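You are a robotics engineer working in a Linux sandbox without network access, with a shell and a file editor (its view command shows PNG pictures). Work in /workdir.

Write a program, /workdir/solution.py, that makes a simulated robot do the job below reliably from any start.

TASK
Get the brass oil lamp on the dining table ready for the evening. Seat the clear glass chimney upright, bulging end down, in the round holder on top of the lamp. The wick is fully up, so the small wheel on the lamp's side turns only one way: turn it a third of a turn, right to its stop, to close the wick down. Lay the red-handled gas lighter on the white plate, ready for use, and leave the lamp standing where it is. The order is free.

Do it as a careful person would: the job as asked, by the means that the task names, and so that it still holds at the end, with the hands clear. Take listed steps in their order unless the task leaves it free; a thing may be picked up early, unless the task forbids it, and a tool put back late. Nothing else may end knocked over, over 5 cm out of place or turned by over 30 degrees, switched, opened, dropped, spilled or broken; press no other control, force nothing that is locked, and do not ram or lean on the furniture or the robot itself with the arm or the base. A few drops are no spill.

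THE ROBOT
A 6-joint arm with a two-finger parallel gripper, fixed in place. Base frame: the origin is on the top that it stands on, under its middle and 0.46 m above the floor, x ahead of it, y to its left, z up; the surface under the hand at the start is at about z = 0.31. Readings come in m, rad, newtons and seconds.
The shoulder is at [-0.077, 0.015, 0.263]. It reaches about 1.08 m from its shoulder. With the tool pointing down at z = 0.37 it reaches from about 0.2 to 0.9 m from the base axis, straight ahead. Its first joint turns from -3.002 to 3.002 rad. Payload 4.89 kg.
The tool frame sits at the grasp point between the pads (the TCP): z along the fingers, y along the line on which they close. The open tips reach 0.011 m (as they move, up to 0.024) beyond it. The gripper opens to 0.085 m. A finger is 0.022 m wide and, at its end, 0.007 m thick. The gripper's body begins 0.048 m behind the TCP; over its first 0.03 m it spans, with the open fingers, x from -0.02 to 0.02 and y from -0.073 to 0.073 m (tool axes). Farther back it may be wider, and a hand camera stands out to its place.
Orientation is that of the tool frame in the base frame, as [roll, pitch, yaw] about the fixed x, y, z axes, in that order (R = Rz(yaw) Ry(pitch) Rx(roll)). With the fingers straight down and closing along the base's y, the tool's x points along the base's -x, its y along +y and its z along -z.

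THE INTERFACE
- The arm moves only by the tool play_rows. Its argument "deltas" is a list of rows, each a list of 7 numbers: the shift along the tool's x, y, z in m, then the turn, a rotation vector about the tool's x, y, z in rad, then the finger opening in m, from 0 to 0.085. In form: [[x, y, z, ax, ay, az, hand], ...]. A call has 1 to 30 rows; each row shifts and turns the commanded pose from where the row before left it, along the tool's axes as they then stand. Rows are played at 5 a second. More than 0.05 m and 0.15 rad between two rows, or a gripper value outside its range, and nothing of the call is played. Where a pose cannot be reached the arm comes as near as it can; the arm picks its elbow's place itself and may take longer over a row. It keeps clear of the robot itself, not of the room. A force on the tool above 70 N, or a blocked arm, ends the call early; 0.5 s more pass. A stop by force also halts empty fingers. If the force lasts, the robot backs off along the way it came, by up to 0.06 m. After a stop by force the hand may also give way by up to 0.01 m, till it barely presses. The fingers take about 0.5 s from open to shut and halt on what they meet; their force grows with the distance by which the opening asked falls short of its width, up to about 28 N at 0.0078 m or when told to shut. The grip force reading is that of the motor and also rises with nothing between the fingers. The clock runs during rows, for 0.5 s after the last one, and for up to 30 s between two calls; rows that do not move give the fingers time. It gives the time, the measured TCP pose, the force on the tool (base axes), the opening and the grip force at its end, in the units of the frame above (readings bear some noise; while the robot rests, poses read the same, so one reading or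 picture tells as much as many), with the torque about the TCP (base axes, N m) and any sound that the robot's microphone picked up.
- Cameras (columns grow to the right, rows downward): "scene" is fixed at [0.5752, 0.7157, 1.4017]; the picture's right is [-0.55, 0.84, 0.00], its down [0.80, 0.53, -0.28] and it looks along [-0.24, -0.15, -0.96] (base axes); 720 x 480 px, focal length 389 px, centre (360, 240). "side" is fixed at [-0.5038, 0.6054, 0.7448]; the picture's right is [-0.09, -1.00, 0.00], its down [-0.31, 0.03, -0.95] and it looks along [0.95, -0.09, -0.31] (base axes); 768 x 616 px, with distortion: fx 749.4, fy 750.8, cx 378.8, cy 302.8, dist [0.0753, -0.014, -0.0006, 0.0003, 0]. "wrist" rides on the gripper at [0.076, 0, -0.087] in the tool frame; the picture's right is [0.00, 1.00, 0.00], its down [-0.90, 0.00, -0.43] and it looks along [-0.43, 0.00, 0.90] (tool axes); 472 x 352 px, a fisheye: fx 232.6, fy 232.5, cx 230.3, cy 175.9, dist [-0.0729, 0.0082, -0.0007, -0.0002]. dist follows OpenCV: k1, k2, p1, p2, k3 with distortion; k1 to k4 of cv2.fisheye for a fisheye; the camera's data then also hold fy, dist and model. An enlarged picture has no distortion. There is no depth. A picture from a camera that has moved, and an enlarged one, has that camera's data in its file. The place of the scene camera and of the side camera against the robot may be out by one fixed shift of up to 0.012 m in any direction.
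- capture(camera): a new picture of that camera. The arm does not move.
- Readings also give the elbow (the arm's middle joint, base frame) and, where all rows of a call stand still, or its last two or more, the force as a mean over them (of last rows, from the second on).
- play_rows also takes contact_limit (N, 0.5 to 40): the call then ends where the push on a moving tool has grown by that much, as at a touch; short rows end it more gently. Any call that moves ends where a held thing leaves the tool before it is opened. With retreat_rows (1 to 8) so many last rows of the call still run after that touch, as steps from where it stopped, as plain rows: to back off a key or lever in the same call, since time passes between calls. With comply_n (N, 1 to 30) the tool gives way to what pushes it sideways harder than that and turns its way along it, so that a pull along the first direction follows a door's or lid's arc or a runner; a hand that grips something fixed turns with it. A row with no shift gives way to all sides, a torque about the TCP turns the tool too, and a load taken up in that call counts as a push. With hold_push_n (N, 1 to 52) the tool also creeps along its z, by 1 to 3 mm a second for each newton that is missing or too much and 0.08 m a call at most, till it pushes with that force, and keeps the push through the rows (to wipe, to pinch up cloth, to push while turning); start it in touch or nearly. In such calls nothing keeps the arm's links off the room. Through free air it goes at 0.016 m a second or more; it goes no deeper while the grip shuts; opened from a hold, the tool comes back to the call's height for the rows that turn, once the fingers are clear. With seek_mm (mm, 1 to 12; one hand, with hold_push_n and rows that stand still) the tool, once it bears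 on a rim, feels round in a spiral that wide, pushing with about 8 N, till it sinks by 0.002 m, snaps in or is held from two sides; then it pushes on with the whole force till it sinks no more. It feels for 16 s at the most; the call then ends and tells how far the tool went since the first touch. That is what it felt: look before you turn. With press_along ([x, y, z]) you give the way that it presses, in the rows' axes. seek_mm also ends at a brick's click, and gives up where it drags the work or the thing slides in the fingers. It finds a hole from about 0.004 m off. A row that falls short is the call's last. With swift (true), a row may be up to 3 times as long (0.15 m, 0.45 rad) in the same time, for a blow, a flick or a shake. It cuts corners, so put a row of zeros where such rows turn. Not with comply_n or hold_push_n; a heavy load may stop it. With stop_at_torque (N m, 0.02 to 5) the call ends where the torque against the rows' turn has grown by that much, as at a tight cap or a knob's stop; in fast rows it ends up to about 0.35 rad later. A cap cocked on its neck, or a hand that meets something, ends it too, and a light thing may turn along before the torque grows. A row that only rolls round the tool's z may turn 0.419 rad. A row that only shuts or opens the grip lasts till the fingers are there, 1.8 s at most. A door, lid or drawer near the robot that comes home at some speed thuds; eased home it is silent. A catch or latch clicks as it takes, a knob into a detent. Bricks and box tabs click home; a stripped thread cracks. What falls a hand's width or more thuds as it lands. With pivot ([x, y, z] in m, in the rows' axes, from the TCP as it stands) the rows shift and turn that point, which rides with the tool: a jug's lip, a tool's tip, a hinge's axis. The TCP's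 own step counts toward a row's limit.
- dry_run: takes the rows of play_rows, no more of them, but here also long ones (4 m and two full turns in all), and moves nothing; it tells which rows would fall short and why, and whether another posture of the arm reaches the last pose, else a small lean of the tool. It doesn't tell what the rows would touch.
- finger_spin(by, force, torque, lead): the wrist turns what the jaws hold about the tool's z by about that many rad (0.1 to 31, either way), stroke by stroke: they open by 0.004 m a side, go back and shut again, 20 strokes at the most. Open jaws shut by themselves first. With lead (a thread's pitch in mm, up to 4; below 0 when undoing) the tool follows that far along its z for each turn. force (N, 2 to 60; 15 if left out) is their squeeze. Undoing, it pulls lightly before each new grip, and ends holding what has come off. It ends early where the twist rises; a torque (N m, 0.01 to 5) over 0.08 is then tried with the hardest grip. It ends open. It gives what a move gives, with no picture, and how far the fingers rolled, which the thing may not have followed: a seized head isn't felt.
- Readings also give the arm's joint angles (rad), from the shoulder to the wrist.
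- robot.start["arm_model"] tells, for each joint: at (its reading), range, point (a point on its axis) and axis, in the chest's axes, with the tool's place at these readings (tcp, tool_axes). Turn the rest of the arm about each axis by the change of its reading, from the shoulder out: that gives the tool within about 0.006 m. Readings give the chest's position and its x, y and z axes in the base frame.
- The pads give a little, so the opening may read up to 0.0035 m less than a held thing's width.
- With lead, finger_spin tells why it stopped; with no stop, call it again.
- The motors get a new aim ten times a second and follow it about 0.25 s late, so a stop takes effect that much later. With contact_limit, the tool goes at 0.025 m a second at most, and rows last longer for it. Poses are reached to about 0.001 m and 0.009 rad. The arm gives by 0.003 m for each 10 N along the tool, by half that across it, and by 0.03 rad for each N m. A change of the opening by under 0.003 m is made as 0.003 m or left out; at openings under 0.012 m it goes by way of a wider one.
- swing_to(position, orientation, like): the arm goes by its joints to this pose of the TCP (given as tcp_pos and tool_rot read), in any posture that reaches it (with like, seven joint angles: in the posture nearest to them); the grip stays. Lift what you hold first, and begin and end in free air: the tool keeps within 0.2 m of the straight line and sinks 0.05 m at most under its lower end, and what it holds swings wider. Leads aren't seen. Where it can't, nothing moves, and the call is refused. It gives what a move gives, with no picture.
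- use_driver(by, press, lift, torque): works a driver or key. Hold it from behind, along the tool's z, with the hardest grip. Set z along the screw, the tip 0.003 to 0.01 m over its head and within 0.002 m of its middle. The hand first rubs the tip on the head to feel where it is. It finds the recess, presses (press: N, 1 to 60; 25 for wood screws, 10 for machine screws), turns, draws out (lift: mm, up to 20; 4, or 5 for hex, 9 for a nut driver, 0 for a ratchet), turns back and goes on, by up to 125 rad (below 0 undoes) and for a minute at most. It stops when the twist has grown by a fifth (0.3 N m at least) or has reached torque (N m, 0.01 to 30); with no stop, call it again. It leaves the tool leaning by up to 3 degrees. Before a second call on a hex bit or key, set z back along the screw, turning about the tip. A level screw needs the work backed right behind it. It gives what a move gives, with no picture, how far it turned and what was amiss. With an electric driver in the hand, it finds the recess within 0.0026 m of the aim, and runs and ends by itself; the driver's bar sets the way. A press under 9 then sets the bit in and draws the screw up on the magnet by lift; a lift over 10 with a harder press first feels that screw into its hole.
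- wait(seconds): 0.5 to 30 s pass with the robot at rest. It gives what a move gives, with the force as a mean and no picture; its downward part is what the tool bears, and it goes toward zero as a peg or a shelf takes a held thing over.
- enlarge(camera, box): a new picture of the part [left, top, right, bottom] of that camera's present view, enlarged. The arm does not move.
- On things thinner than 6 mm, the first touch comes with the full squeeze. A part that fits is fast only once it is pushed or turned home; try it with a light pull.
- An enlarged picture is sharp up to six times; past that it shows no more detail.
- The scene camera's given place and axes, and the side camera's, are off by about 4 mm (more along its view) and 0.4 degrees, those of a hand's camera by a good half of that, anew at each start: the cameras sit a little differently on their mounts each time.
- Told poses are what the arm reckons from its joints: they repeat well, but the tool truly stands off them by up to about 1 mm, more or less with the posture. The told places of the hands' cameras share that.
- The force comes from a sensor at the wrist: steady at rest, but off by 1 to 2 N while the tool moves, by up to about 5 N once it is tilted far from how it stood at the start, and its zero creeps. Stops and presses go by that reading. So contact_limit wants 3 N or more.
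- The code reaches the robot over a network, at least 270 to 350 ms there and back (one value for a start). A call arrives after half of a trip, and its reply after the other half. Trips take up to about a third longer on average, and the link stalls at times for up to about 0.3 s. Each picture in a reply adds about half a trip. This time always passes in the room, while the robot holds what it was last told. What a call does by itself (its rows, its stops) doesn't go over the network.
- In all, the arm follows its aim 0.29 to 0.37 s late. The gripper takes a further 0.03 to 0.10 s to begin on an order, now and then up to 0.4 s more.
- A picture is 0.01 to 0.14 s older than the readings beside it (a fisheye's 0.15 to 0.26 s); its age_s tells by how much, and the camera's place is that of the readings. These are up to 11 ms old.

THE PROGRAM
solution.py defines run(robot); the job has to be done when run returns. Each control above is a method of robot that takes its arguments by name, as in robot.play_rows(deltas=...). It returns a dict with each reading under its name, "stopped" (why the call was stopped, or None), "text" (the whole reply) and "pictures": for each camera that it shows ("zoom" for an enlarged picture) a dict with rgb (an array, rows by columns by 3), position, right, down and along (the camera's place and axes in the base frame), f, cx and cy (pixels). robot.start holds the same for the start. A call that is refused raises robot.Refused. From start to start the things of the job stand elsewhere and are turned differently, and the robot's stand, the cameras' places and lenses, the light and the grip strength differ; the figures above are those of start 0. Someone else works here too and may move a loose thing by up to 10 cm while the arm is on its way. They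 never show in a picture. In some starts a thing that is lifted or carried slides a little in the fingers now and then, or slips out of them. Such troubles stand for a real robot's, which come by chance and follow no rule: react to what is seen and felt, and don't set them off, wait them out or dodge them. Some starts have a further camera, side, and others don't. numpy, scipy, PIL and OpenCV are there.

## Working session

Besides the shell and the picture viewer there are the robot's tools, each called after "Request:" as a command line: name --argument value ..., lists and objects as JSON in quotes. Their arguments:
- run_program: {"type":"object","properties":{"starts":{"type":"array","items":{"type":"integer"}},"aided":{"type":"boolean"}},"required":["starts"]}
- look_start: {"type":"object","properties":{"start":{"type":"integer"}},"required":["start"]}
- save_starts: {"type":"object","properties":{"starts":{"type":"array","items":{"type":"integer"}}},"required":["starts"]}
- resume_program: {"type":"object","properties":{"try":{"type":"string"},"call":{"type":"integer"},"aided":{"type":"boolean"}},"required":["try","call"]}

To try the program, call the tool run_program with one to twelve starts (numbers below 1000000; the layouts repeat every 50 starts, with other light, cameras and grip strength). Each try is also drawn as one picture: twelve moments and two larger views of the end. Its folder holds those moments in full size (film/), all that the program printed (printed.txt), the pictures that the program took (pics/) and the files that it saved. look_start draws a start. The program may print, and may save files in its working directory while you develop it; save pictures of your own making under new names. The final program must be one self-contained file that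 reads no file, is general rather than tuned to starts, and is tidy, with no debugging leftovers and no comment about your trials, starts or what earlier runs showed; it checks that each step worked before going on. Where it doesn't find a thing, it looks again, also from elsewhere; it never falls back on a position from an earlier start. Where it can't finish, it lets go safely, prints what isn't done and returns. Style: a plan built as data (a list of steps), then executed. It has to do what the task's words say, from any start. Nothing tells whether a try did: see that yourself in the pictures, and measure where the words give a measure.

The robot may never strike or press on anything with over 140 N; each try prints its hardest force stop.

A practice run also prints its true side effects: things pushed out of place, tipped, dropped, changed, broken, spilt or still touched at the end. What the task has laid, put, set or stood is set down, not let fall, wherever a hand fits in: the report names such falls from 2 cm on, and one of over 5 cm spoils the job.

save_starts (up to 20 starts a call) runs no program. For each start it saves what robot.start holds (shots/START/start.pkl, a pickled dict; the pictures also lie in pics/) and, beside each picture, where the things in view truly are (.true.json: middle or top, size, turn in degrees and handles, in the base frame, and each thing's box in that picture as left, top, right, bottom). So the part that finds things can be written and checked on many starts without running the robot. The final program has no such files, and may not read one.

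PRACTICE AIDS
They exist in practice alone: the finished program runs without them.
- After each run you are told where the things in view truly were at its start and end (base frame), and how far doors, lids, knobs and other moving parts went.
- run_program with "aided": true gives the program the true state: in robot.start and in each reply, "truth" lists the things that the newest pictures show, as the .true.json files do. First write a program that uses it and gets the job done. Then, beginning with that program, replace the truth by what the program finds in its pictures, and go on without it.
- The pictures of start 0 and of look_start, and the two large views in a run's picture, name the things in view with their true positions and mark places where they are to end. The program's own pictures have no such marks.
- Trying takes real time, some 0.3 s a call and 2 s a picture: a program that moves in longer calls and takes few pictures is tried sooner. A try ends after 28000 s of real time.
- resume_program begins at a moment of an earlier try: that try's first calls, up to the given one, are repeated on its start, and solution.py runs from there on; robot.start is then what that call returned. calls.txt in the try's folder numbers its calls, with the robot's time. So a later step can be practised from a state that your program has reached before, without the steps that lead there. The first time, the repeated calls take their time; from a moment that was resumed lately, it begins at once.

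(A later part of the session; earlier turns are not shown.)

View /tmp/ends.png

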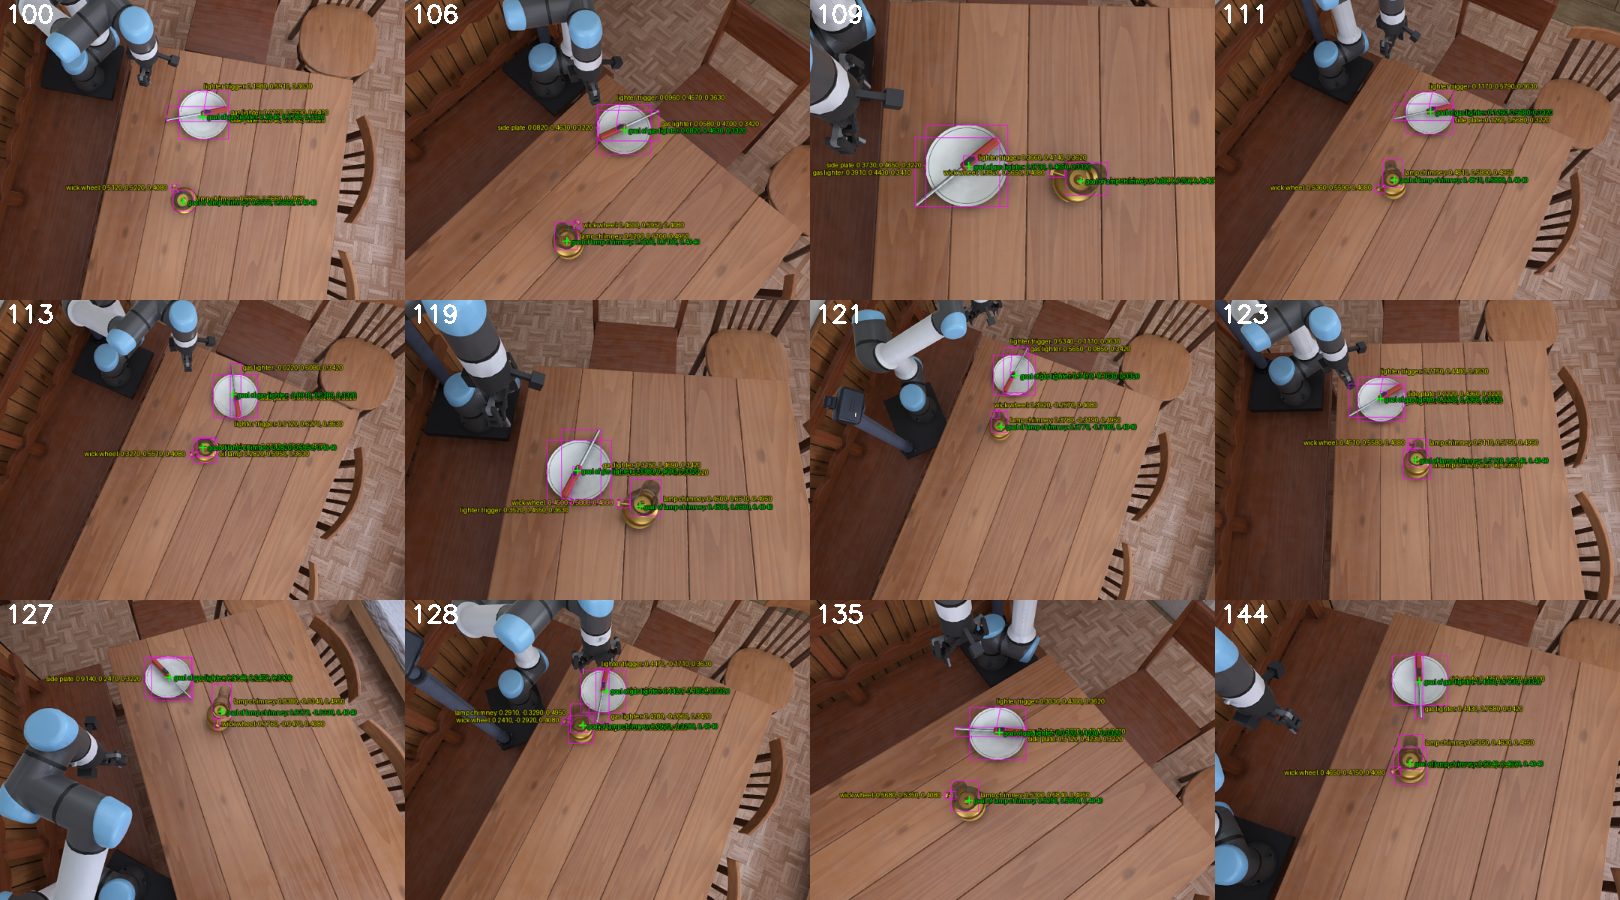

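View /workdir/runs/023_start109/film.png

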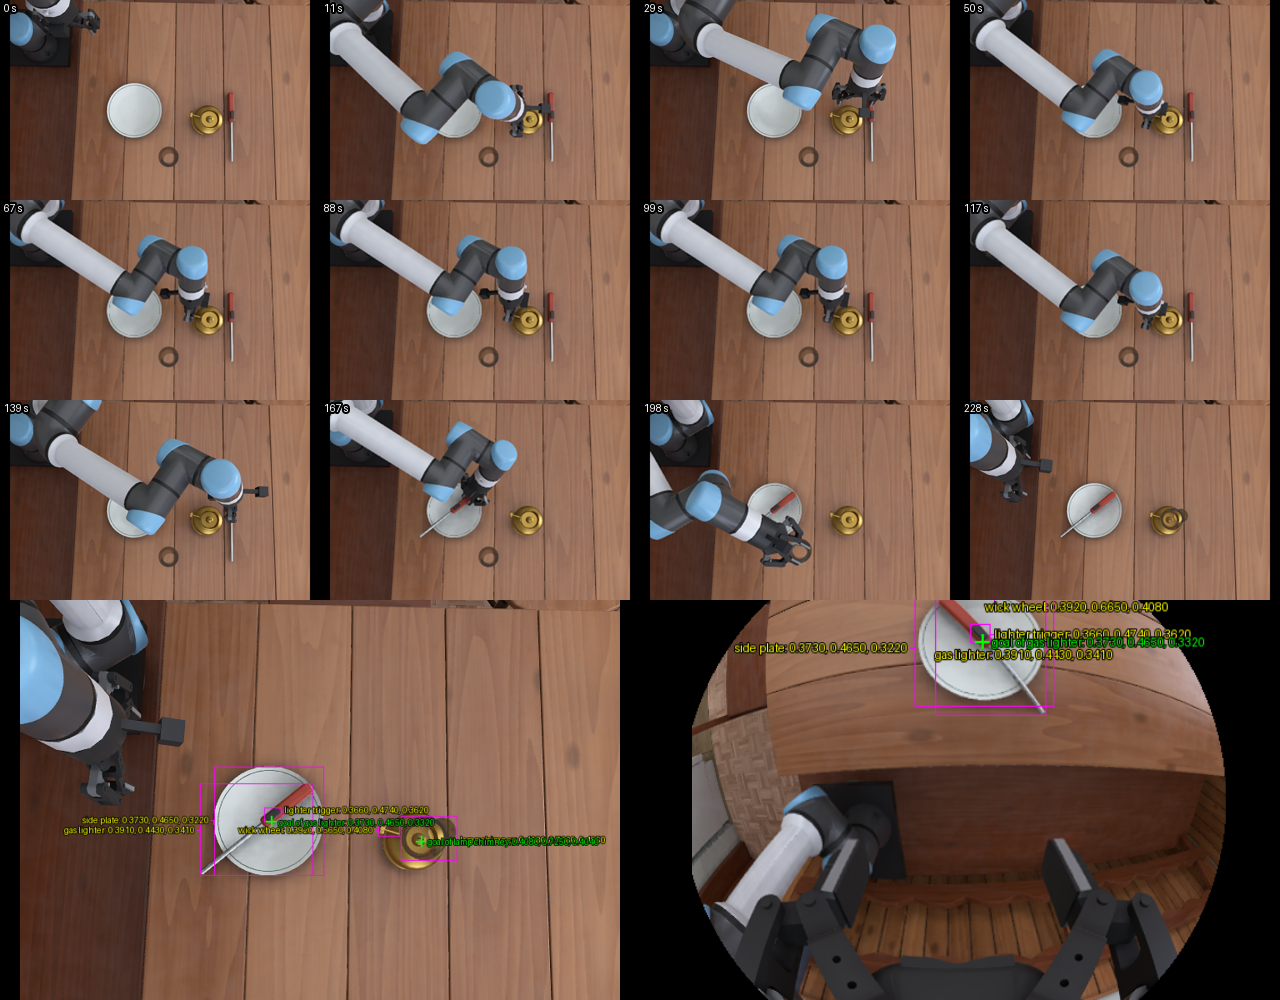

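Request:
run_program --starts '[1002,2157,3308,4462,5618,6772,7924,9083,10237,11389,12549,13705]'

```text
start 1002: the program ran to its end; ended at 202 s after 103 calls; force stops 0; side effects: none; picture: runs/024_start1002/film.png
truly, at the start (base frame, m): lamp chimney middle [0.759, 0.602, 0.4], turned -152.0 degrees; oil lamp gallery top [0.333, 0.613, 0.404], turned -140.0 degrees; wick wheel middle [0.285, 0.573, 0.408], turned to 120.0 degrees (shut 0.0, open 120.0); gas lighter middle [0.464, 0.69, 0.324], turned -101.0 degrees; side plate middle [0.01, 0.612, 0.322], turned 3.0 degrees
truly, at the end (base frame, m): lamp chimney middle [0.332, 0.614, 0.495], turned -131.0 degrees; oil lamp gallery top [0.331, 0.613, 0.404], turned -140.0 degrees; wick wheel middle [0.284, 0.572, 0.408], turned to 0.0 degrees (shut 0.0, open 120.0); gas lighter middle [0.018, 0.588, 0.342], turned -70.0 degrees; side plate middle [0.01, 0.612, 0.322], turned 3.0 degrees; lighter trigger middle [0.004, 0.626, 0.363], slid to -0.0 (shut 0.0, open 0.006)
truly, parts that move: wick wheel turns from 0 (shut) to 120 (open) degrees: 120 at the start, -0 to 120 on the way, 0 at the end; lighter trigger slides from 0 (shut) to 6 (open) mm: -0 at the start, -0 to -0 on the way, -0 at the end
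The lamp is ready.

start 2157: the program ran to its end; ended at 208 s after 101 calls; force stops 0; side effects: none; picture: runs/024_start2157/film.png
truly, at the start (base frame, m): lamp chimney middle [0.593, 0.685, 0.4], turned 178.0 degrees; oil lamp gallery top [0.479, 0.524, 0.404], turned -159.0 degrees; wick wheel middle [0.421, 0.501, 0.408], turned to 120.0 degrees (shut 0.0, open 120.0); gas lighter middle [0.425, 0.82, 0.324], turned 0.0 degrees; side plate middle [0.216, 0.5, 0.322], turned -99.0 degrees
truly, at the end (base frame, m): lamp chimney middle [0.479, 0.524, 0.495], turned 172.0 degrees; oil lamp gallery top [0.478, 0.524, 0.404], turned -159.0 degrees; wick wheel middle [0.42, 0.501, 0.408], turned to 0.0 degrees (shut 0.0, open 120.0); gas lighter middle [0.226, 0.478, 0.342], turned -70.0 degrees; side plate middle [0.216, 0.5, 0.322], turned -99.0 degrees; lighter trigger middle [0.212, 0.516, 0.363], slid to -0.0 (shut 0.0, open 0.006); oil lamp middle [0.478, 0.524, 0.363], turned -159.0 degrees
truly, parts that move: wick wheel turns from 0 (shut) to 120 (open) degrees: 120 at the start, -0 to 120 on the way, 0 at the end; lighter trigger slides from 0 (shut) to 6 (open) mm: -0 at the start, -0 to -0 on the way, -0 at the end
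The lamp is ready.

start 3308: the program ran to its end; ended at 234 s after 108 calls; force stops 0; side effects: none; picture: runs/024_start3308/film.png
truly, at the start (base frame, m): lamp chimney middle [0.525, 0.49, 0.4], turned 53.0 degrees; oil lamp gallery top [0.551, 0.648, 0.404], turned -51.0 degrees; wick wheel middle [0.59, 0.6, 0.408], turned to 120.0 degrees (shut 0.0, open 120.0); gas lighter middle [0.425, 0.82, 0.324], turned 0.0 degrees; side plate middle [0.313, 0.669, 0.322], turned -18.0 degrees
truly, at the end (base frame, m): lamp chimney middle [0.553, 0.65, 0.495], turned 64.0 degrees; oil lamp gallery top [0.553, 0.649, 0.404], turned -53.0 degrees; wick wheel middle [0.591, 0.6, 0.408], turned to 0.0 degrees (shut 0.0, open 120.0); gas lighter middle [0.334, 0.653, 0.341], turned -40.0 degrees; side plate middle [0.313, 0.669, 0.322], turned -18.0 degrees; lighter trigger middle [0.303, 0.678, 0.363], slid to -0.0 (shut 0.0, open 0.006)
truly, parts that move: wick wheel turns from 0 (shut) to 120 (open) degrees: 120 at the start, -0 to 120 on the way, 0 at the end; lighter trigger slides from 0 (shut) to 6 (open) mm: -0 at the start, -0 to -0 on the way, -0 at the end
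The lamp is ready.

start 4462: the program ran to its end; ended at 197 s after 100 calls; force stops 0; side effects: none; picture: runs/024_start4462/film.png
truly, at the start (base frame, m): lamp chimney middle [0.756, 0.618, 0.4], turned -95.0 degrees; oil lamp gallery top [0.431, 0.522, 0.404], turned -64.0 degrees; wick wheel middle [0.458, 0.466, 0.408], turned to 120.0 degrees (shut 0.0, open 120.0); gas lighter middle [0.425, 0.82, 0.324], turned 0.0 degrees; side plate middle [0.186, 0.585, 0.322], turned 85.0 degrees; oil lamp middle [0.431, 0.522, 0.363], turned -64.0 degrees
truly, at the end (base frame, m): lamp chimney middle [0.432, 0.522, 0.495], turned -87.0 degrees; oil lamp gallery top [0.432, 0.522, 0.404], turned -65.0 degrees; wick wheel middle [0.459, 0.466, 0.408], turned to 0.0 degrees (shut 0.0, open 120.0); gas lighter middle [0.195, 0.564, 0.342], turned -70.0 degrees; side plate middle [0.186, 0.585, 0.322], turned 85.0 degrees; lighter trigger middle [0.181, 0.602, 0.363], slid to -0.0 (shut 0.0, open 0.006); oil lamp middle [0.432, 0.522, 0.363], turned -65.0 degrees
truly, parts that move: wick wheel turns from 0 (shut) to 120 (open) degrees: 120 at the start, -0 to 120 on the way, 0 at the end; lighter trigger slides from 0 (shut) to 6 (open) mm: -0 at the start, -0 to -0 on the way, -0 at the end
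The lamp is ready.

start 5618: the program ran to its end; ended at 211 s after 102 calls; force stops 0; side effects: none; picture: runs/024_start5618/film.png
truly, at the start (base frame, m): lamp chimney middle [0.611, 0.576, 0.4], turned 138.0 degrees; oil lamp gallery top [0.412, 0.555, 0.404], turned -123.0 degrees; wick wheel middle [0.379, 0.502, 0.408], turned to 120.0 degrees (shut 0.0, open 120.0); gas lighter middle [0.425, 0.82, 0.324], turned 0.0 degrees; side plate middle [0.189, 0.628, 0.322], turned -10.0 degrees; oil lamp middle [0.412, 0.555, 0.363], turned -123.0 degrees
truly, at the end (base frame, m): lamp chimney middle [0.412, 0.555, 0.495], turned 149.0 degrees; oil lamp gallery top [0.411, 0.555, 0.404], turned -122.0 degrees; wick wheel middle [0.378, 0.502, 0.408], turned to 0.0 degrees (shut 0.0, open 120.0); gas lighter middle [0.203, 0.609, 0.342], turned -50.0 degrees; side plate middle [0.189, 0.628, 0.322], turned -10.0 degrees; lighter trigger middle [0.178, 0.64, 0.363], slid to -0.0 (shut 0.0, open 0.006); oil lamp middle [0.411, 0.555, 0.363], turned -122.0 degrees
truly, parts that move: wick wheel turns from 0 (shut) to 120 (open) degrees: 120 at the start, -0 to 120 on the way, 0 at the end; lighter trigger slides from 0 (shut) to 6 (open) mm: -0 at the start, -0 to -0 on the way, -0 at the end
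The lamp is ready.

start 6772: the program ran to its end; ended at 206 s after 103 calls; force stops 0; side effects: none; picture: runs/024_start6772/film.png
truly, at the start (base frame, m): lamp chimney middle [0.78, 0.681, 0.4], turned 81.0 degrees; oil lamp gallery top [0.427, 0.635, 0.404], turned -163.0 degrees; wick wheel middle [0.368, 0.616, 0.408], turned to 120.0 degrees (shut 0.0, open 120.0); gas lighter middle [0.425, 0.82, 0.324], turned 0.0 degrees; side plate middle [0.128, 0.574, 0.322], turned 103.0 degrees
truly, at the end (base frame, m): lamp chimney middle [0.424, 0.636, 0.495], turned 113.0 degrees; oil lamp gallery top [0.425, 0.635, 0.404], turned -162.0 degrees; wick wheel middle [0.366, 0.616, 0.408], turned to 0.0 degrees (shut 0.0, open 120.0); gas lighter middle [0.134, 0.551, 0.342], turned -80.0 degrees; side plate middle [0.128, 0.574, 0.322], turned 103.0 degrees; lighter trigger middle [0.126, 0.59, 0.363], slid to -0.0 (shut 0.0, open 0.006)
truly, parts that move: wick wheel turns from 0 (shut) to 120 (open) degrees: 120 at the start, -0 to 120 on the way, 0 at the end; lighter trigger slides from 0 (shut) to 6 (open) mm: -0 at the start, -0 to -0 on the way, -0 at the end
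The lamp is ready.

start 7924: the program ran to its end; ended at 262 s after 121 calls; force stops 0; side effects: none; picture: runs/024_start7924/film.png
truly, at the start (base frame, m): lamp chimney middle [0.744, 0.656, 0.4], turned -8.0 degrees; oil lamp gallery top [0.317, 0.556, 0.404], turned -137.0 degrees; wick wheel middle [0.271, 0.514, 0.408], turned to 120.0 degrees (shut 0.0, open 120.0); gas lighter middle [0.56, 0.762, 0.324], turned 1.0 degrees; side plate middle [0.078, 0.638, 0.322], turned 29.0 degrees
truly, at the end (base frame, m): lamp chimney middle [0.316, 0.556, 0.495], turned 18.0 degrees; oil lamp gallery top [0.317, 0.556, 0.404], turned -137.0 degrees; wick wheel middle [0.271, 0.514, 0.408], turned to 0.0 degrees (shut 0.0, open 120.0); gas lighter middle [0.086, 0.613, 0.341], turned -70.0 degrees; side plate middle [0.078, 0.638, 0.322], turned 29.0 degrees; lighter trigger middle [0.072, 0.65, 0.362], slid to -0.0 (shut 0.0, open 0.006); oil lamp middle [0.317, 0.556, 0.363], turned -137.0 degrees
truly, parts that move: wick wheel turns from 0 (shut) to 120 (open) degrees: 120 at the start, -0 to 120 on the way, 0 at the end; lighter trigger slides from 0 (shut) to 6 (open) mm: -0 at the start, -0 to -0 on the way, -0 at the end
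Trouble in 'seat the chimney in the holder': the chimney has slid too far down in the fingers
The lamp is ready.

start 9083: the program ran to its end; ended at 216 s after 104 calls; force stops 0; side effects: none; picture: runs/024_start9083/film.png
truly, at the start (base frame, m): lamp chimney middle [0.608, 0.462, 0.4], turned -48.0 degrees; oil lamp gallery top [0.491, 0.648, 0.404], turned -17.0 degrees; wick wheel middle [0.551, 0.63, 0.408], turned to 120.0 degrees (shut 0.0, open 120.0); gas lighter middle [0.425, 0.82, 0.324], turned 0.0 degrees; side plate middle [0.156, 0.583, 0.322], turned -108.0 degrees
truly, at the end (base frame, m): lamp chimney middle [0.494, 0.647, 0.495], turned -26.0 degrees; oil lamp gallery top [0.493, 0.647, 0.404], turned -17.0 degrees; wick wheel middle [0.553, 0.629, 0.408], turned to 0.0 degrees (shut 0.0, open 120.0); gas lighter middle [0.165, 0.56, 0.342], turned -70.0 degrees; side plate middle [0.156, 0.583, 0.322], turned -108.0 degrees; lighter trigger middle [0.151, 0.597, 0.363], slid to -0.0 (shut 0.0, open 0.006)
truly, parts that move: wick wheel turns from 0 (shut) to 120 (open) degrees: 120 at the start, -0 to 120 on the way, 0 at the end; lighter trigger slides from 0 (shut) to 6 (open) mm: -0 at the start, -0 to -0 on the way, -0 at the end
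The lamp is ready.

start 10237: the program ran to its end; ended at 210 s after 105 calls; force stops 0; side effects: none; picture: runs/024_start10237/film.png
truly, at the start (base frame, m): lamp chimney middle [0.571, 0.54, 0.4], turned 94.0 degrees; oil lamp gallery top [0.416, 0.558, 0.404], turned -67.0 degrees; wick wheel middle [0.44, 0.501, 0.408], turned to 120.0 degrees (shut 0.0, open 120.0); gas lighter middle [0.474, 0.773, 0.324], turned 1.0 degrees; side plate middle [0.09, 0.52, 0.322], turned 42.0 degrees
truly, at the end (base frame, m): lamp chimney middle [0.418, 0.559, 0.495], turned 104.0 degrees; oil lamp gallery top [0.417, 0.558, 0.404], turned -68.0 degrees; wick wheel middle [0.44, 0.5, 0.408], turned to 0.0 degrees (shut 0.0, open 120.0); gas lighter middle [0.107, 0.502, 0.342], turned -50.0 degrees; side plate middle [0.09, 0.52, 0.322], turned 42.0 degrees; lighter trigger middle [0.082, 0.532, 0.363], slid to -0.0 (shut 0.0, open 0.006); oil lamp middle [0.417, 0.558, 0.363], turned -68.0 degrees
truly, parts that move: wick wheel turns from 0 (shut) to 120 (open) degrees: 120 at the start, -0 to 120 on the way, 0 at the end; lighter trigger slides from 0 (shut) to 6 (open) mm: -0 at the start, -0 to -0 on the way, -0 at the end
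The lamp is ready.

start 11389: the program ran to its end; ended at 217 s after 104 calls; force stops 0; side effects: none; picture: runs/024_start11389/film.png
truly, at the start (base frame, m): lamp chimney middle [0.611, 0.475, 0.4], turned -39.0 degrees; oil lamp gallery top [0.375, 0.452, 0.404], turned -109.0 degrees; wick wheel middle [0.355, 0.393, 0.408], turned to 120.0 degrees (shut 0.0, open 120.0); gas lighter middle [0.425, 0.82, 0.324], turned 0.0 degrees; side plate middle [0.187, 0.543, 0.322], turned 92.0 degrees; oil lamp middle [0.375, 0.452, 0.363], turned -109.0 degrees
truly, at the end (base frame, m): lamp chimney middle [0.374, 0.453, 0.495], turned 6.0 degrees; oil lamp gallery top [0.374, 0.452, 0.404], turned -109.0 degrees; wick wheel middle [0.354, 0.393, 0.408], turned to 0.1 degrees (shut 0.0, open 120.0); gas lighter middle [0.19, 0.518, 0.342], turned -80.0 degrees; side plate middle [0.187, 0.543, 0.322], turned 92.0 degrees; lighter trigger middle [0.183, 0.557, 0.363], slid to -0.0 (shut 0.0, open 0.006); oil lamp middle [0.374, 0.452, 0.363], turned -109.0 degrees
truly, parts that move: wick wheel turns from 0 (shut) to 120 (open) degrees: 120 at the start, -0 to 120 on the way, 0.1 at the end; lighter trigger slides from 0 (shut) to 6 (open) mm: -0 at the start, -0 to -0 on the way, -0 at the end
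The lamp is ready.

start 12549: the program ran to its end; ended at 234 s after 108 calls; force stops 0; side effects: none; picture: runs/024_start12549/film.png
truly, at the start (base frame, m): lamp chimney middle [0.708, 0.444, 0.4], turned 111.0 degrees; oil lamp gallery top [0.4, 0.696, 0.404], turned -73.0 degrees; wick wheel middle [0.418, 0.636, 0.408], turned to 120.0 degrees (shut 0.0, open 120.0); gas lighter middle [0.375, 0.82, 0.324], turned 0.0 degrees; side plate middle [0.184, 0.44, 0.322], turned 120.0 degrees
truly, at the end (base frame, m): lamp chimney middle [0.4, 0.698, 0.495], turned 142.0 degrees; oil lamp gallery top [0.401, 0.698, 0.404], turned -74.0 degrees; wick wheel middle [0.417, 0.638, 0.408], turned to 0.0 degrees (shut 0.0, open 120.0); gas lighter middle [0.199, 0.415, 0.342], turned -60.0 degrees; side plate middle [0.184, 0.44, 0.322], turned 120.0 degrees; lighter trigger middle [0.179, 0.45, 0.362], slid to -0.0 (shut 0.0, open 0.006)
truly, parts that move: wick wheel turns from 0 (shut) to 120 (open) degrees: 120 at the start, -0 to 120 on the way, 0 at the end; lighter trigger slides from 0 (shut) to 6 (open) mm: -0 at the start, -0 to -0 on the way, -0 at the end
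The lamp is ready.

start 13705: the program ran to its end; ended at 220 s after 102 calls; force stops 0; side effects: none; picture: runs/024_start13705/film.png
truly, at the start (base frame, m): lamp chimney middle [0.812, 0.494, 0.4], turned -148.0 degrees; oil lamp gallery top [0.53, 0.499, 0.404], turned -146.0 degrees; wick wheel middle [0.479, 0.464, 0.408], turned to 120.0 degrees (shut 0.0, open 120.0); gas lighter middle [0.425, 0.82, 0.324], turned 0.0 degrees; side plate middle [0.227, 0.537, 0.322], turned -128.0 degrees
truly, at the end (base frame, m): lamp chimney middle [0.532, 0.5, 0.495], turned -135.0 degrees; oil lamp gallery top [0.531, 0.5, 0.404], turned -146.0 degrees; wick wheel middle [0.48, 0.465, 0.408], turned to 0.0 degrees (shut 0.0, open 120.0); gas lighter middle [0.234, 0.512, 0.342], turned -70.0 degrees; side plate middle [0.227, 0.537, 0.322], turned -128.0 degrees; lighter trigger middle [0.221, 0.55, 0.363], slid to -0.0 (shut 0.0, open 0.006)
truly, parts that move: wick wheel turns from 0 (shut) to 120 (open) degrees: 120 at the start, -0 to 120 on the way, 0 at the end; lighter trigger slides from 0 (shut) to 6 (open) mm: -0 at the start, -0 to -0 on the way, -0 at the end
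The lamp is ready.
```

View /workdir/runs/024_start7924/film.png

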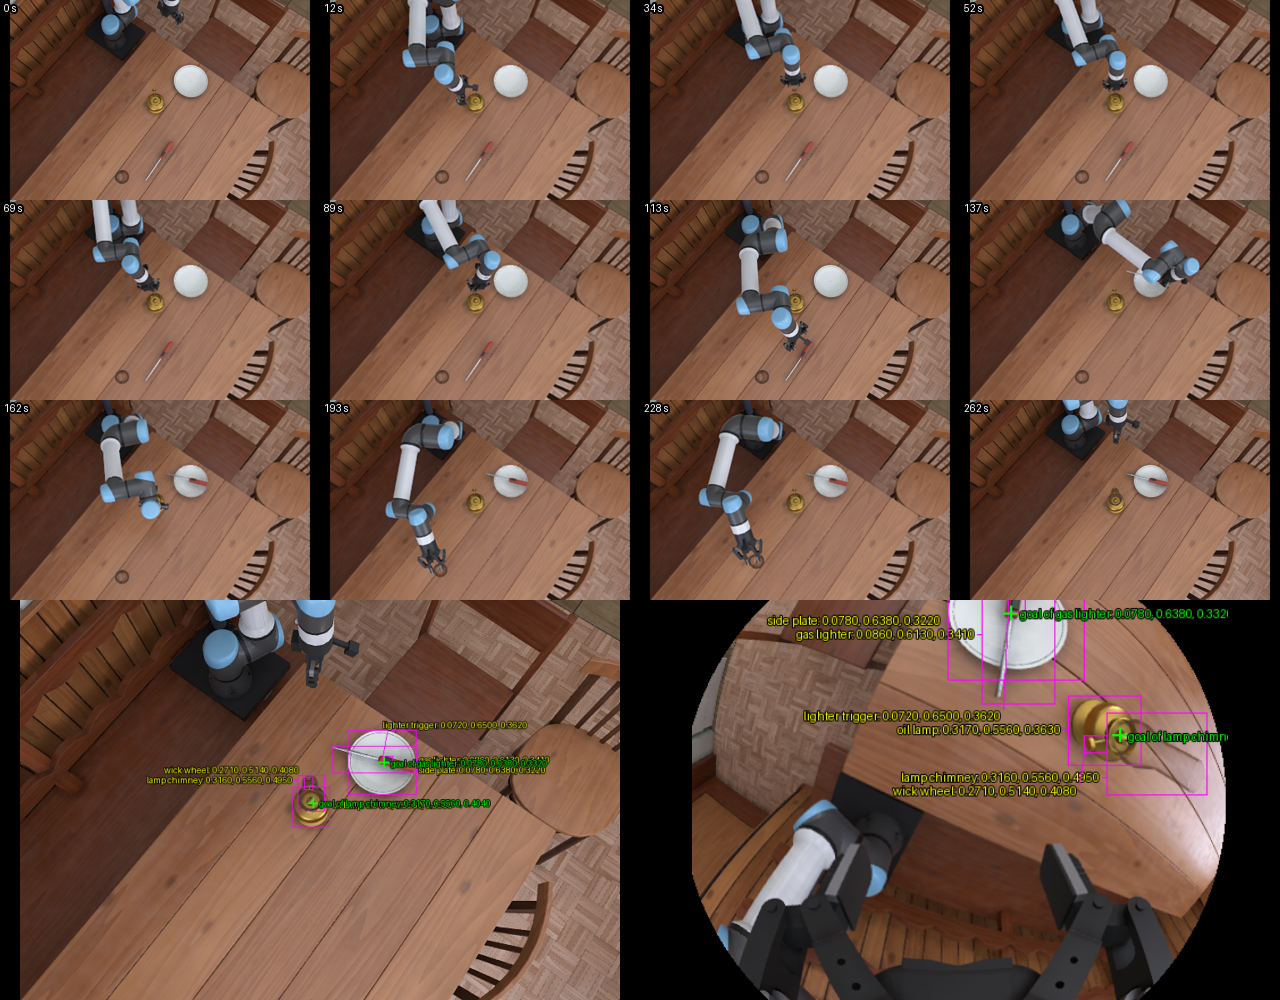

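Request:
run_program --starts '[20001,21003,22004,23010,24014,25015,26016,27017,28020,29025,30026,31029]'

```text
start 20001: the program ran to its end; ended at 206 s after 105 calls; force stops 0; side effects: none; picture: runs/025_start20001/film.png
truly, at the start (base frame, m): lamp chimney middle [0.756, 0.724, 0.4], turned 150.0 degrees; oil lamp gallery top [0.383, 0.555, 0.404], turned -164.0 degrees; wick wheel middle [0.323, 0.538, 0.408], turned to 120.0 degrees (shut 0.0, open 120.0); gas lighter middle [0.325, 0.82, 0.324], turned 0.0 degrees; side plate middle [0.089, 0.542, 0.322], turned -171.0 degrees; oil lamp middle [0.383, 0.555, 0.363], turned -164.0 degrees
truly, at the end (base frame, m): lamp chimney middle [0.384, 0.555, 0.495], turned 159.0 degrees; oil lamp gallery top [0.383, 0.555, 0.404], turned -164.0 degrees; wick wheel middle [0.323, 0.538, 0.408], turned to 0.0 degrees (shut 0.0, open 120.0); gas lighter middle [0.106, 0.524, 0.342], turned -50.0 degrees; side plate middle [0.089, 0.542, 0.322], turned -171.0 degrees; lighter trigger middle [0.08, 0.554, 0.363], slid to -0.0 (shut 0.0, open 0.006); oil lamp middle [0.383, 0.555, 0.363], turned -164.0 degrees
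truly, parts that move: wick wheel turns from 0 (shut) to 120 (open) degrees: 120 at the start, -0 to 120 on the way, 0 at the end; lighter trigger slides from 0 (shut) to 6 (open) mm: -0 at the start, -0 to -0 on the way, -0 at the end
The lamp is ready.

start 21003: the program ran to its end; ended at 246 s after 119 calls; force stops 0; side effects: none; picture: runs/025_start21003/film.png
truly, at the start (base frame, m): lamp chimney middle [0.595, 0.498, 0.4], turned -123.0 degrees; oil lamp gallery top [0.409, 0.421, 0.404], turned -123.0 degrees; wick wheel middle [0.376, 0.368, 0.408], turned to 120.0 degrees (shut 0.0, open 120.0); gas lighter middle [0.375, 0.82, 0.324], turned 0.0 degrees; side plate middle [0.12, 0.522, 0.322], turned 77.0 degrees; oil lamp middle [0.409, 0.421, 0.363], turned -123.0 degrees
truly, at the end (base frame, m): lamp chimney middle [0.409, 0.421, 0.495], turned -78.0 degrees; oil lamp gallery top [0.409, 0.421, 0.404], turned -123.0 degrees; wick wheel middle [0.376, 0.368, 0.408], turned to 0.0 degrees (shut 0.0, open 120.0); gas lighter middle [0.134, 0.499, 0.342], turned -60.0 degrees; side plate middle [0.12, 0.522, 0.322], turned 77.0 degrees; lighter trigger middle [0.114, 0.533, 0.363], slid to -0.0 (shut 0.0, open 0.006); oil lamp middle [0.409, 0.421, 0.363], turned -123.0 degrees
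truly, parts that move: wick wheel turns from 0 (shut) to 120 (open) degrees: 120 at the start, -0 to 120 on the way, 0 at the end; lighter trigger slides from 0 (shut) to 6 (open) mm: -0 at the start, -0 to -0 on the way, -0 at the end
Trouble in 'lay the lighter on the plate': the arm was stopped: stopped in row 5: the held thing left the tool; the commanded pose is now the measured one
The lamp is ready.

start 22004: the program ran to its end; ended at 215 s after 104 calls; force stops 0; side effects: none; picture: runs/025_start22004/film.png
truly, at the start (base frame, m): lamp chimney middle [0.506, 0.508, 0.4], turned -93.0 degrees; oil lamp gallery top [0.463, 0.664, 0.404], turned -33.0 degrees; wick wheel middle [0.516, 0.63, 0.408], turned to 120.0 degrees (shut 0.0, open 120.0); gas lighter middle [0.375, 0.82, 0.324], turned 0.0 degrees; side plate middle [0.026, 0.58, 0.322], turned 85.0 degrees
truly, at the end (base frame, m): lamp chimney middle [0.466, 0.664, 0.495], turned -81.0 degrees; oil lamp gallery top [0.466, 0.663, 0.404], turned -34.0 degrees; wick wheel middle [0.518, 0.629, 0.408], turned to 0.0 degrees (shut 0.0, open 120.0); gas lighter middle [0.041, 0.558, 0.342], turned -51.0 degrees; side plate middle [0.026, 0.58, 0.322], turned 85.0 degrees; lighter trigger middle [0.015, 0.589, 0.363], slid to -0.0 (shut 0.0, open 0.006)
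truly, parts that move: wick wheel turns from 0 (shut) to 120 (open) degrees: 120 at the start, -0 to 120 on the way, 0 at the end; lighter trigger slides from 0 (shut) to 6 (open) mm: -0 at the start, -0 to -0 on the way, -0 at the end
The lamp is ready.

start 23010: the program ran to its end; ended at 301 s after 148 calls; force stops 0; side effects: none; picture: runs/025_start23010/film.png
truly, at the start (base frame, m): lamp chimney middle [0.548, 0.542, 0.4], turned 20.0 degrees; oil lamp gallery top [0.488, 0.66, 0.404], turned -104.0 degrees; wick wheel middle [0.473, 0.599, 0.408], turned to 120.0 degrees (shut 0.0, open 120.0); gas lighter middle [0.299, 0.647, 0.324], turned 128.0 degrees; side plate middle [0.056, 0.57, 0.322], turned -157.0 degrees; lighter trigger middle [0.324, 0.614, 0.343], slid to -0.0 (shut 0.0, open 0.006)
truly, at the end (base frame, m): lamp chimney middle [0.489, 0.66, 0.495], turned 34.0 degrees; oil lamp gallery top [0.489, 0.659, 0.404], turned -105.0 degrees; wick wheel middle [0.473, 0.598, 0.408], turned to 0.0 degrees (shut 0.0, open 120.0); gas lighter middle [0.037, 0.587, 0.342], turned 140.0 degrees; side plate middle [0.056, 0.57, 0.322], turned -157.0 degrees; lighter trigger middle [0.068, 0.561, 0.363], slid to -0.0 (shut 0.0, open 0.006)
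truly, parts that move: wick wheel turns from 0 (shut) to 120 (open) degrees: 120 at the start, -0 to 120 on the way, 0 at the end; lighter trigger slides from 0 (shut) to 6 (open) mm: -0 at the start, -0 to -0 on the way, -0 at the end
Trouble in 'lay the lighter on the plate': the lighter doesn't come to rest on the plate
Trouble in 'lay the lighter on the plate': the arm was stopped: stopped in row 8: the held thing left the tool; the commanded pose is now the measured one
The lamp is ready.

start 24014: the program ran to its end; ended at 283 s after 140 calls; force stops 0; side effects: none; picture: runs/025_start24014/film.png
truly, at the start (base frame, m): lamp chimney middle [0.73, 0.635, 0.4], turned -60.0 degrees; oil lamp gallery top [0.466, 0.71, 0.404], turned -147.0 degrees; wick wheel middle [0.414, 0.676, 0.408], turned to 120.0 degrees (shut 0.0, open 120.0); gas lighter middle [0.179, 0.788, 0.324], turned 179.0 degrees; side plate middle [0.088, 0.547, 0.322], turned 109.0 degrees
truly, at the end (base frame, m): lamp chimney middle [0.467, 0.708, 0.495], turned -44.0 degrees; oil lamp gallery top [0.467, 0.708, 0.404], turned -148.0 degrees; wick wheel middle [0.414, 0.675, 0.408], turned to 0.0 degrees (shut 0.0, open 120.0); gas lighter middle [0.062, 0.548, 0.342], turned -180.0 degrees; side plate middle [0.088, 0.547, 0.322], turned 109.0 degrees; lighter trigger middle [0.104, 0.53, 0.343], slid to -0.0 (shut 0.0, open 0.006)
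truly, parts that move: wick wheel turns from 0 (shut) to 120 (open) degrees: 120 at the start, -0 to 120 on the way, 0 at the end; lighter trigger slides from 0 (shut) to 6 (open) mm: -0 at the start, -0 to -0 on the way, -0 at the end
Trouble in 'lay the lighter on the plate': the arm was stopped: stopped in row 5: the held thing left the tool; the commanded pose is now the measured one
Trouble in 'lay the lighter on the plate': the arm was stopped: stopped in row 9: the held thing left the tool; the commanded pose is now the measured one
The lamp is ready.

start 25015: the program ran to its end; ended at 200 s after 101 calls; force stops 0; side effects: none; picture: runs/025_start25015/film.png
truly, at the start (base frame, m): lamp chimney middle [0.776, 0.575, 0.4], turned -63.0 degrees; oil lamp gallery top [0.577, 0.529, 0.404], turned -142.0 degrees; wick wheel middle [0.528, 0.49, 0.408], turned to 120.0 degrees (shut 0.0, open 120.0); gas lighter middle [0.186, 0.723, 0.324], turned 167.0 degrees; side plate middle [0.242, 0.497, 0.322], turned -151.0 degrees
truly, at the end (base frame, m): lamp chimney middle [0.577, 0.527, 0.495], turned -56.0 degrees; oil lamp gallery top [0.577, 0.527, 0.404], turned -142.0 degrees; wick wheel middle [0.527, 0.49, 0.408], turned to 0.0 degrees (shut 0.0, open 120.0); gas lighter middle [0.219, 0.504, 0.342], turned 160.0 degrees; side plate middle [0.242, 0.497, 0.322], turned -151.0 degrees; lighter trigger middle [0.257, 0.491, 0.363], slid to -0.0 (shut 0.0, open 0.006)
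truly, parts that move: wick wheel turns from 0 (shut) to 120 (open) degrees: 120 at the start, -0 to 120 on the way, 0 at the end; lighter trigger slides from 0 (shut) to 6 (open) mm: -0 at the start, -0 to -0 on the way, -0 at the end
The lamp is ready.

start 26016: the program ran to its end; ended at 209 s after 102 calls; force stops 0; side effects: none; picture: runs/025_start26016/film.png
truly, at the start (base frame, m): lamp chimney middle [0.648, 0.45, 0.4], turned -33.0 degrees; oil lamp gallery top [0.496, 0.642, 0.404], turned -31.0 degrees; wick wheel middle [0.55, 0.61, 0.408], turned to 120.0 degrees (shut 0.0, open 120.0); gas lighter middle [0.248, 0.78, 0.324], turned 176.0 degrees; side plate middle [0.084, 0.614, 0.322], turned 90.0 degrees
truly, at the end (base frame, m): lamp chimney middle [0.499, 0.642, 0.495], turned -15.0 degrees; oil lamp gallery top [0.499, 0.641, 0.404], turned -32.0 degrees; wick wheel middle [0.551, 0.608, 0.408], turned to 0.0 degrees (shut 0.0, open 120.0); gas lighter middle [0.06, 0.608, 0.342], turned -170.0 degrees; side plate middle [0.084, 0.614, 0.322], turned 90.0 degrees; lighter trigger middle [0.099, 0.615, 0.363], slid to -0.0 (shut 0.0, open 0.006)
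truly, parts that move: wick wheel turns from 0 (shut) to 120 (open) degrees: 120 at the start, -0 to 120 on the way, 0 at the end; lighter trigger slides from 0 (shut) to 6 (open) mm: -0 at the start, -0 to -0 on the way, -0 at the end
The lamp is ready.

start 27017: the program ran to its end; ended at 247 s after 124 calls; force stops 0; side effects: none; picture: runs/025_start27017/film.png
truly, at the start (base frame, m): lamp chimney middle [0.539, 0.543, 0.4], turned 17.0 degrees; oil lamp gallery top [0.381, 0.604, 0.404], turned -32.0 degrees; wick wheel middle [0.434, 0.571, 0.408], turned to 120.0 degrees (shut 0.0, open 120.0); gas lighter middle [0.434, 0.788, 0.324], turned 3.0 degrees; side plate middle [0.144, 0.605, 0.322], turned -84.0 degrees; oil lamp middle [0.381, 0.604, 0.363], turned -32.0 degrees
truly, at the end (base frame, m): lamp chimney middle [0.384, 0.603, 0.495], turned 30.0 degrees; oil lamp gallery top [0.383, 0.603, 0.404], turned -33.0 degrees; wick wheel middle [0.435, 0.57, 0.408], turned to 0.0 degrees (shut 0.0, open 120.0); gas lighter middle [0.165, 0.617, 0.342], turned 30.0 degrees; side plate middle [0.144, 0.605, 0.322], turned -84.0 degrees; lighter trigger middle [0.139, 0.58, 0.343], slid to -0.0 (shut 0.0, open 0.006)
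truly, parts that move: wick wheel turns from 0 (shut) to 120 (open) degrees: 120 at the start, -0 to 120 on the way, 0 at the end; lighter trigger slides from 0 (shut) to 6 (open) mm: -0 at the start, -0 to -0 on the way, -0 at the end
Trouble in 'lay the lighter on the plate': the arm was stopped: stopped in row 6: the held thing left the tool; the commanded pose is now the measured one
The lamp is ready.

start 28020: the program ran to its end; ended at 203 s after 102 calls; force stops 0; side effects: none; picture: runs/025_start28020/film.png
truly, at the start (base frame, m): lamp chimney middle [0.684, 0.753, 0.4], turned 67.0 degrees; oil lamp gallery top [0.391, 0.529, 0.404], turned -93.0 degrees; wick wheel middle [0.388, 0.467, 0.408], turned to 120.0 degrees (shut 0.0, open 120.0); gas lighter middle [0.282, 0.802, 0.324], turned 180.0 degrees; side plate middle [0.14, 0.487, 0.322], turned -1.0 degrees
truly, at the end (base frame, m): lamp chimney middle [0.392, 0.527, 0.495], turned 75.0 degrees; oil lamp gallery top [0.391, 0.528, 0.404], turned -94.0 degrees; wick wheel middle [0.387, 0.466, 0.408], turned to 0.0 degrees (shut 0.0, open 120.0); gas lighter middle [0.12, 0.503, 0.342], turned 140.0 degrees; side plate middle [0.14, 0.487, 0.322], turned -1.0 degrees; lighter trigger middle [0.15, 0.477, 0.363], slid to -0.0 (shut 0.0, open 0.006); oil lamp middle [0.391, 0.528, 0.363], turned -94.0 degrees
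truly, parts that move: wick wheel turns from 0 (shut) to 120 (open) degrees: 120 at the start, -0 to 120 on the way, 0 at the end; lighter trigger slides from 0 (shut) to 6 (open) mm: -0 at the start, -0 to -0 on the way, -0 at the end
The lamp is ready.

start 29025: the program ran to its end; ended at 211 s after 100 calls; force stops 0; side effects: none; picture: runs/025_start29025/film.png
truly, at the start (base frame, m): lamp chimney middle [0.725, 0.698, 0.4], turned 79.0 degrees; oil lamp gallery top [0.306, 0.513, 0.404], turned -92.0 degrees; wick wheel middle [0.304, 0.451, 0.408], turned to 120.0 degrees (shut 0.0, open 120.0); gas lighter middle [0.355, 0.792, 0.324], turned -175.0 degrees; side plate middle [0.087, 0.497, 0.322], turned -151.0 degrees; oil lamp middle [0.306, 0.513, 0.363], turned -92.0 degrees
truly, at the end (base frame, m): lamp chimney middle [0.307, 0.514, 0.495], turned 117.0 degrees; oil lamp gallery top [0.307, 0.513, 0.404], turned -93.0 degrees; wick wheel middle [0.304, 0.451, 0.408], turned to 0.0 degrees (shut 0.0, open 120.0); gas lighter middle [0.062, 0.5, 0.342], turned 170.0 degrees; side plate middle [0.087, 0.497, 0.322], turned -151.0 degrees; lighter trigger middle [0.102, 0.493, 0.363], slid to -0.0 (shut 0.0, open 0.006); oil lamp middle [0.307, 0.513, 0.363], turned -93.0 degrees
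truly, parts that move: wick wheel turns from 0 (shut) to 120 (open) degrees: 120 at the start, -0 to 120 on the way, 0 at the end; lighter trigger slides from 0 (shut) to 6 (open) mm: -0 at the start, -0 to -0 on the way, -0 at the end
The lamp is ready.

start 30026: the program ran to its end; ended at 211 s after 107 calls; force stops 0; side effects: none; picture: runs/025_start30026/film.png
truly, at the start (base frame, m): lamp chimney middle [0.779, 0.546, 0.4], turned 118.0 degrees; oil lamp gallery top [0.413, 0.496, 0.404], turned -81.0 degrees; wick wheel middle [0.422, 0.434, 0.408], turned to 120.0 degrees (shut 0.0, open 120.0); gas lighter middle [0.48, 0.692, 0.324], turned -155.0 degrees; side plate middle [0.127, 0.561, 0.322], turned 107.0 degrees; oil lamp middle [0.413, 0.496, 0.363], turned -81.0 degrees
truly, at the end (base frame, m): lamp chimney middle [0.416, 0.495, 0.495], turned 127.0 degrees; oil lamp gallery top [0.415, 0.495, 0.404], turned -82.0 degrees; wick wheel middle [0.423, 0.433, 0.408], turned to 0.0 degrees (shut 0.0, open 120.0); gas lighter middle [0.107, 0.545, 0.341], turned -140.0 degrees; side plate middle [0.127, 0.561, 0.322], turned 107.0 degrees; lighter trigger middle [0.137, 0.571, 0.363], slid to -0.0 (shut 0.0, open 0.006); oil lamp middle [0.415, 0.495, 0.363], turned -82.0 degrees
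truly, parts that move: wick wheel turns from 0 (shut) to 120 (open) degrees: 120 at the start, -0 to 120 on the way, 0 at the end; lighter trigger slides from 0 (shut) to 6 (open) mm: -0 at the start, -0 to -0 on the way, -0 at the end
The lamp is ready.

start 31029: the program ran to its end; ended at 222 s after 106 calls; force stops 0; side effects: none; picture: runs/025_start31029/film.png
truly, at the start (base frame, m): lamp chimney middle [0.486, 0.603, 0.4], turned -177.0 degrees; oil lamp gallery top [0.124, 0.709, 0.404], turned -60.0 degrees; wick wheel middle [0.155, 0.655, 0.408], turned to 120.0 degrees (shut 0.0, open 120.0); gas lighter middle [0.374, 0.867, 0.324], turned -102.0 degrees; side plate middle [0.039, 0.433, 0.322], turned 7.0 degrees
truly, at the end (base frame, m): lamp chimney middle [0.126, 0.71, 0.495], turned -149.0 degrees; oil lamp gallery top [0.125, 0.709, 0.404], turned -60.0 degrees; wick wheel middle [0.156, 0.654, 0.408], turned to 0.0 degrees (shut 0.0, open 120.0); gas lighter middle [0.044, 0.453, 0.342], turned 80.0 degrees; side plate middle [0.039, 0.433, 0.322], turned 7.0 degrees; lighter trigger middle [0.037, 0.413, 0.363], slid to -0.0 (shut 0.0, open 0.006); oil lamp middle [0.125, 0.709, 0.363], turned -60.0 degrees
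truly, parts that move: wick wheel turns from 0 (shut) to 120 (open) degrees: 120 at the start, -0 to 120 on the way, 0 at the end; lighter trigger slides from 0 (shut) to 6 (open) mm: -0 at the start, -0 to -0 on the way, -0 at the end
The lamp is ready.
```

View /workdir/runs/025_start23010/film.png

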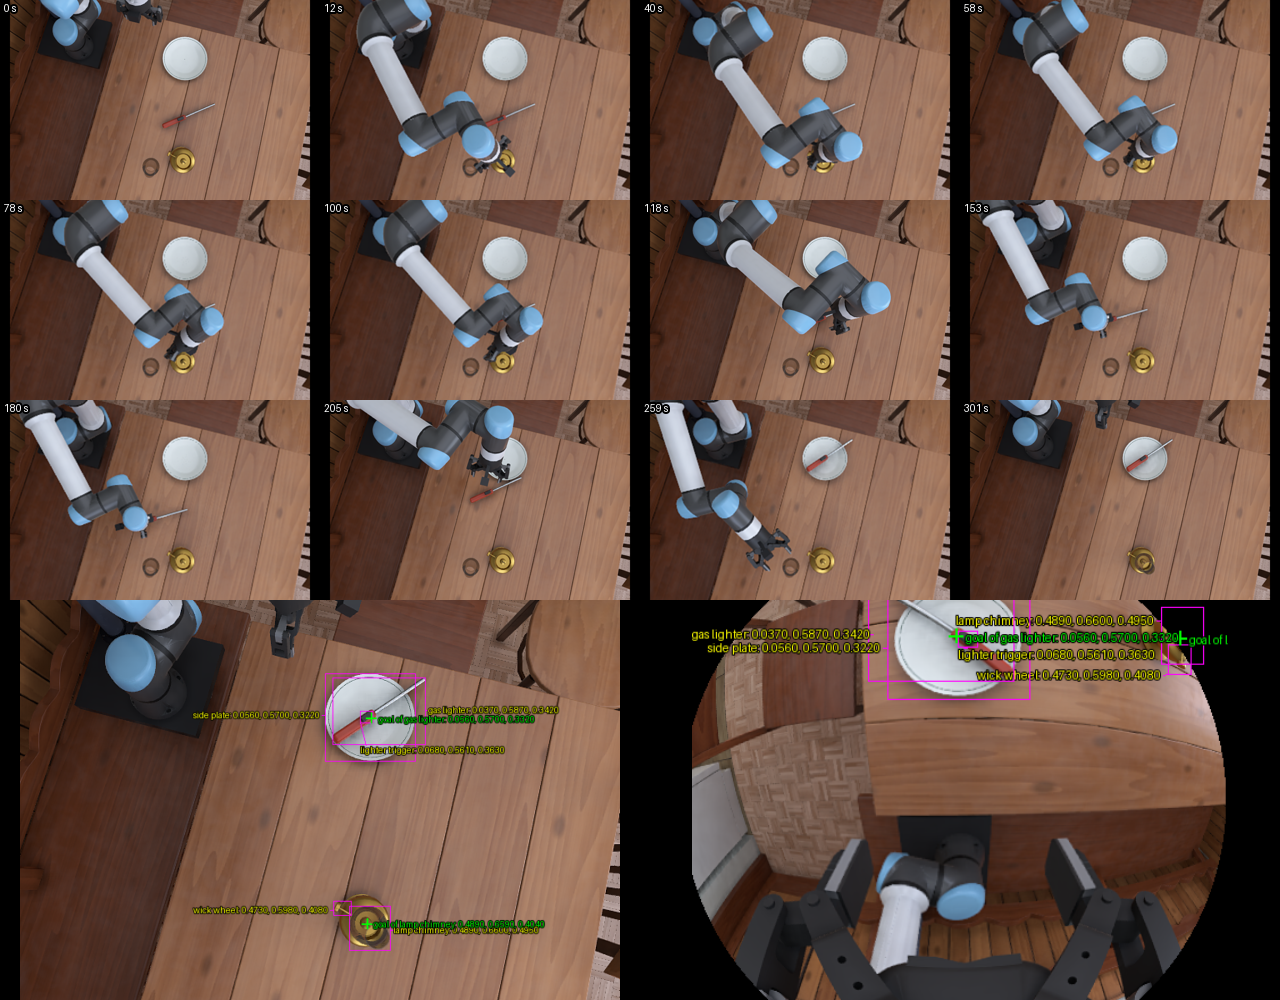

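```bash
cd /workdir/runs/025_start23010 && sed -n 50,100p calls.txt | cut -c1-130; ls pics | grep png | sed -n 50,85p | tr '\n' ' '
```

```text
50 98.7 s wait
51 100.0 s wait
52 101.3 s wait
53 103.4 s play_rows
54 105.8 s play_rows
55 109.6 s play_rows
56 110.7 s play_rows
57 112.6 s play_rows
58 112.9 s capture
59 116.2 s play_rows
60 116.5 s capture
61 117.6 s capture
62 118.2 s enlarge
63 120.4 s play_rows
64 122.6 s play_rows
65 122.8 s capture
66 128.1 s play_rows
67 129.9 s play_rows
68 131.8 s play_rows
69 134.7 s play_rows
70 135.9 s play_rows
71 136.2 s capture
72 139.6 s play_rows
73 141.2 s play_rows
74 142.4 s play_rows
75 144.2 s wait
76 147.3 s play_rows
77 151.2 s play_rows
78 152.9 s play_rows
79 155.3 s play_rows
80 159.7 s play_rows
81 160.8 s play_rows
82 162.5 s play_rows
83 162.8 s capture
84 166.5 s play_rows
85 166.8 s capture
86 167.9 s capture
87 168.5 s enlarge
88 170.7 s play_rows
89 174.1 s play_rows
90 174.4 s capture
91 179.6 s play_rows
92 181.6 s play_rows
93 183.5 s play_rows
94 186.0 s play_rows
95 187.8 s wait
96 189.5 s play_rows
97 191.9 s play_rows
98 195.7 s play_rows
99 197.6 s play_rows
100 197.9 s capture
```

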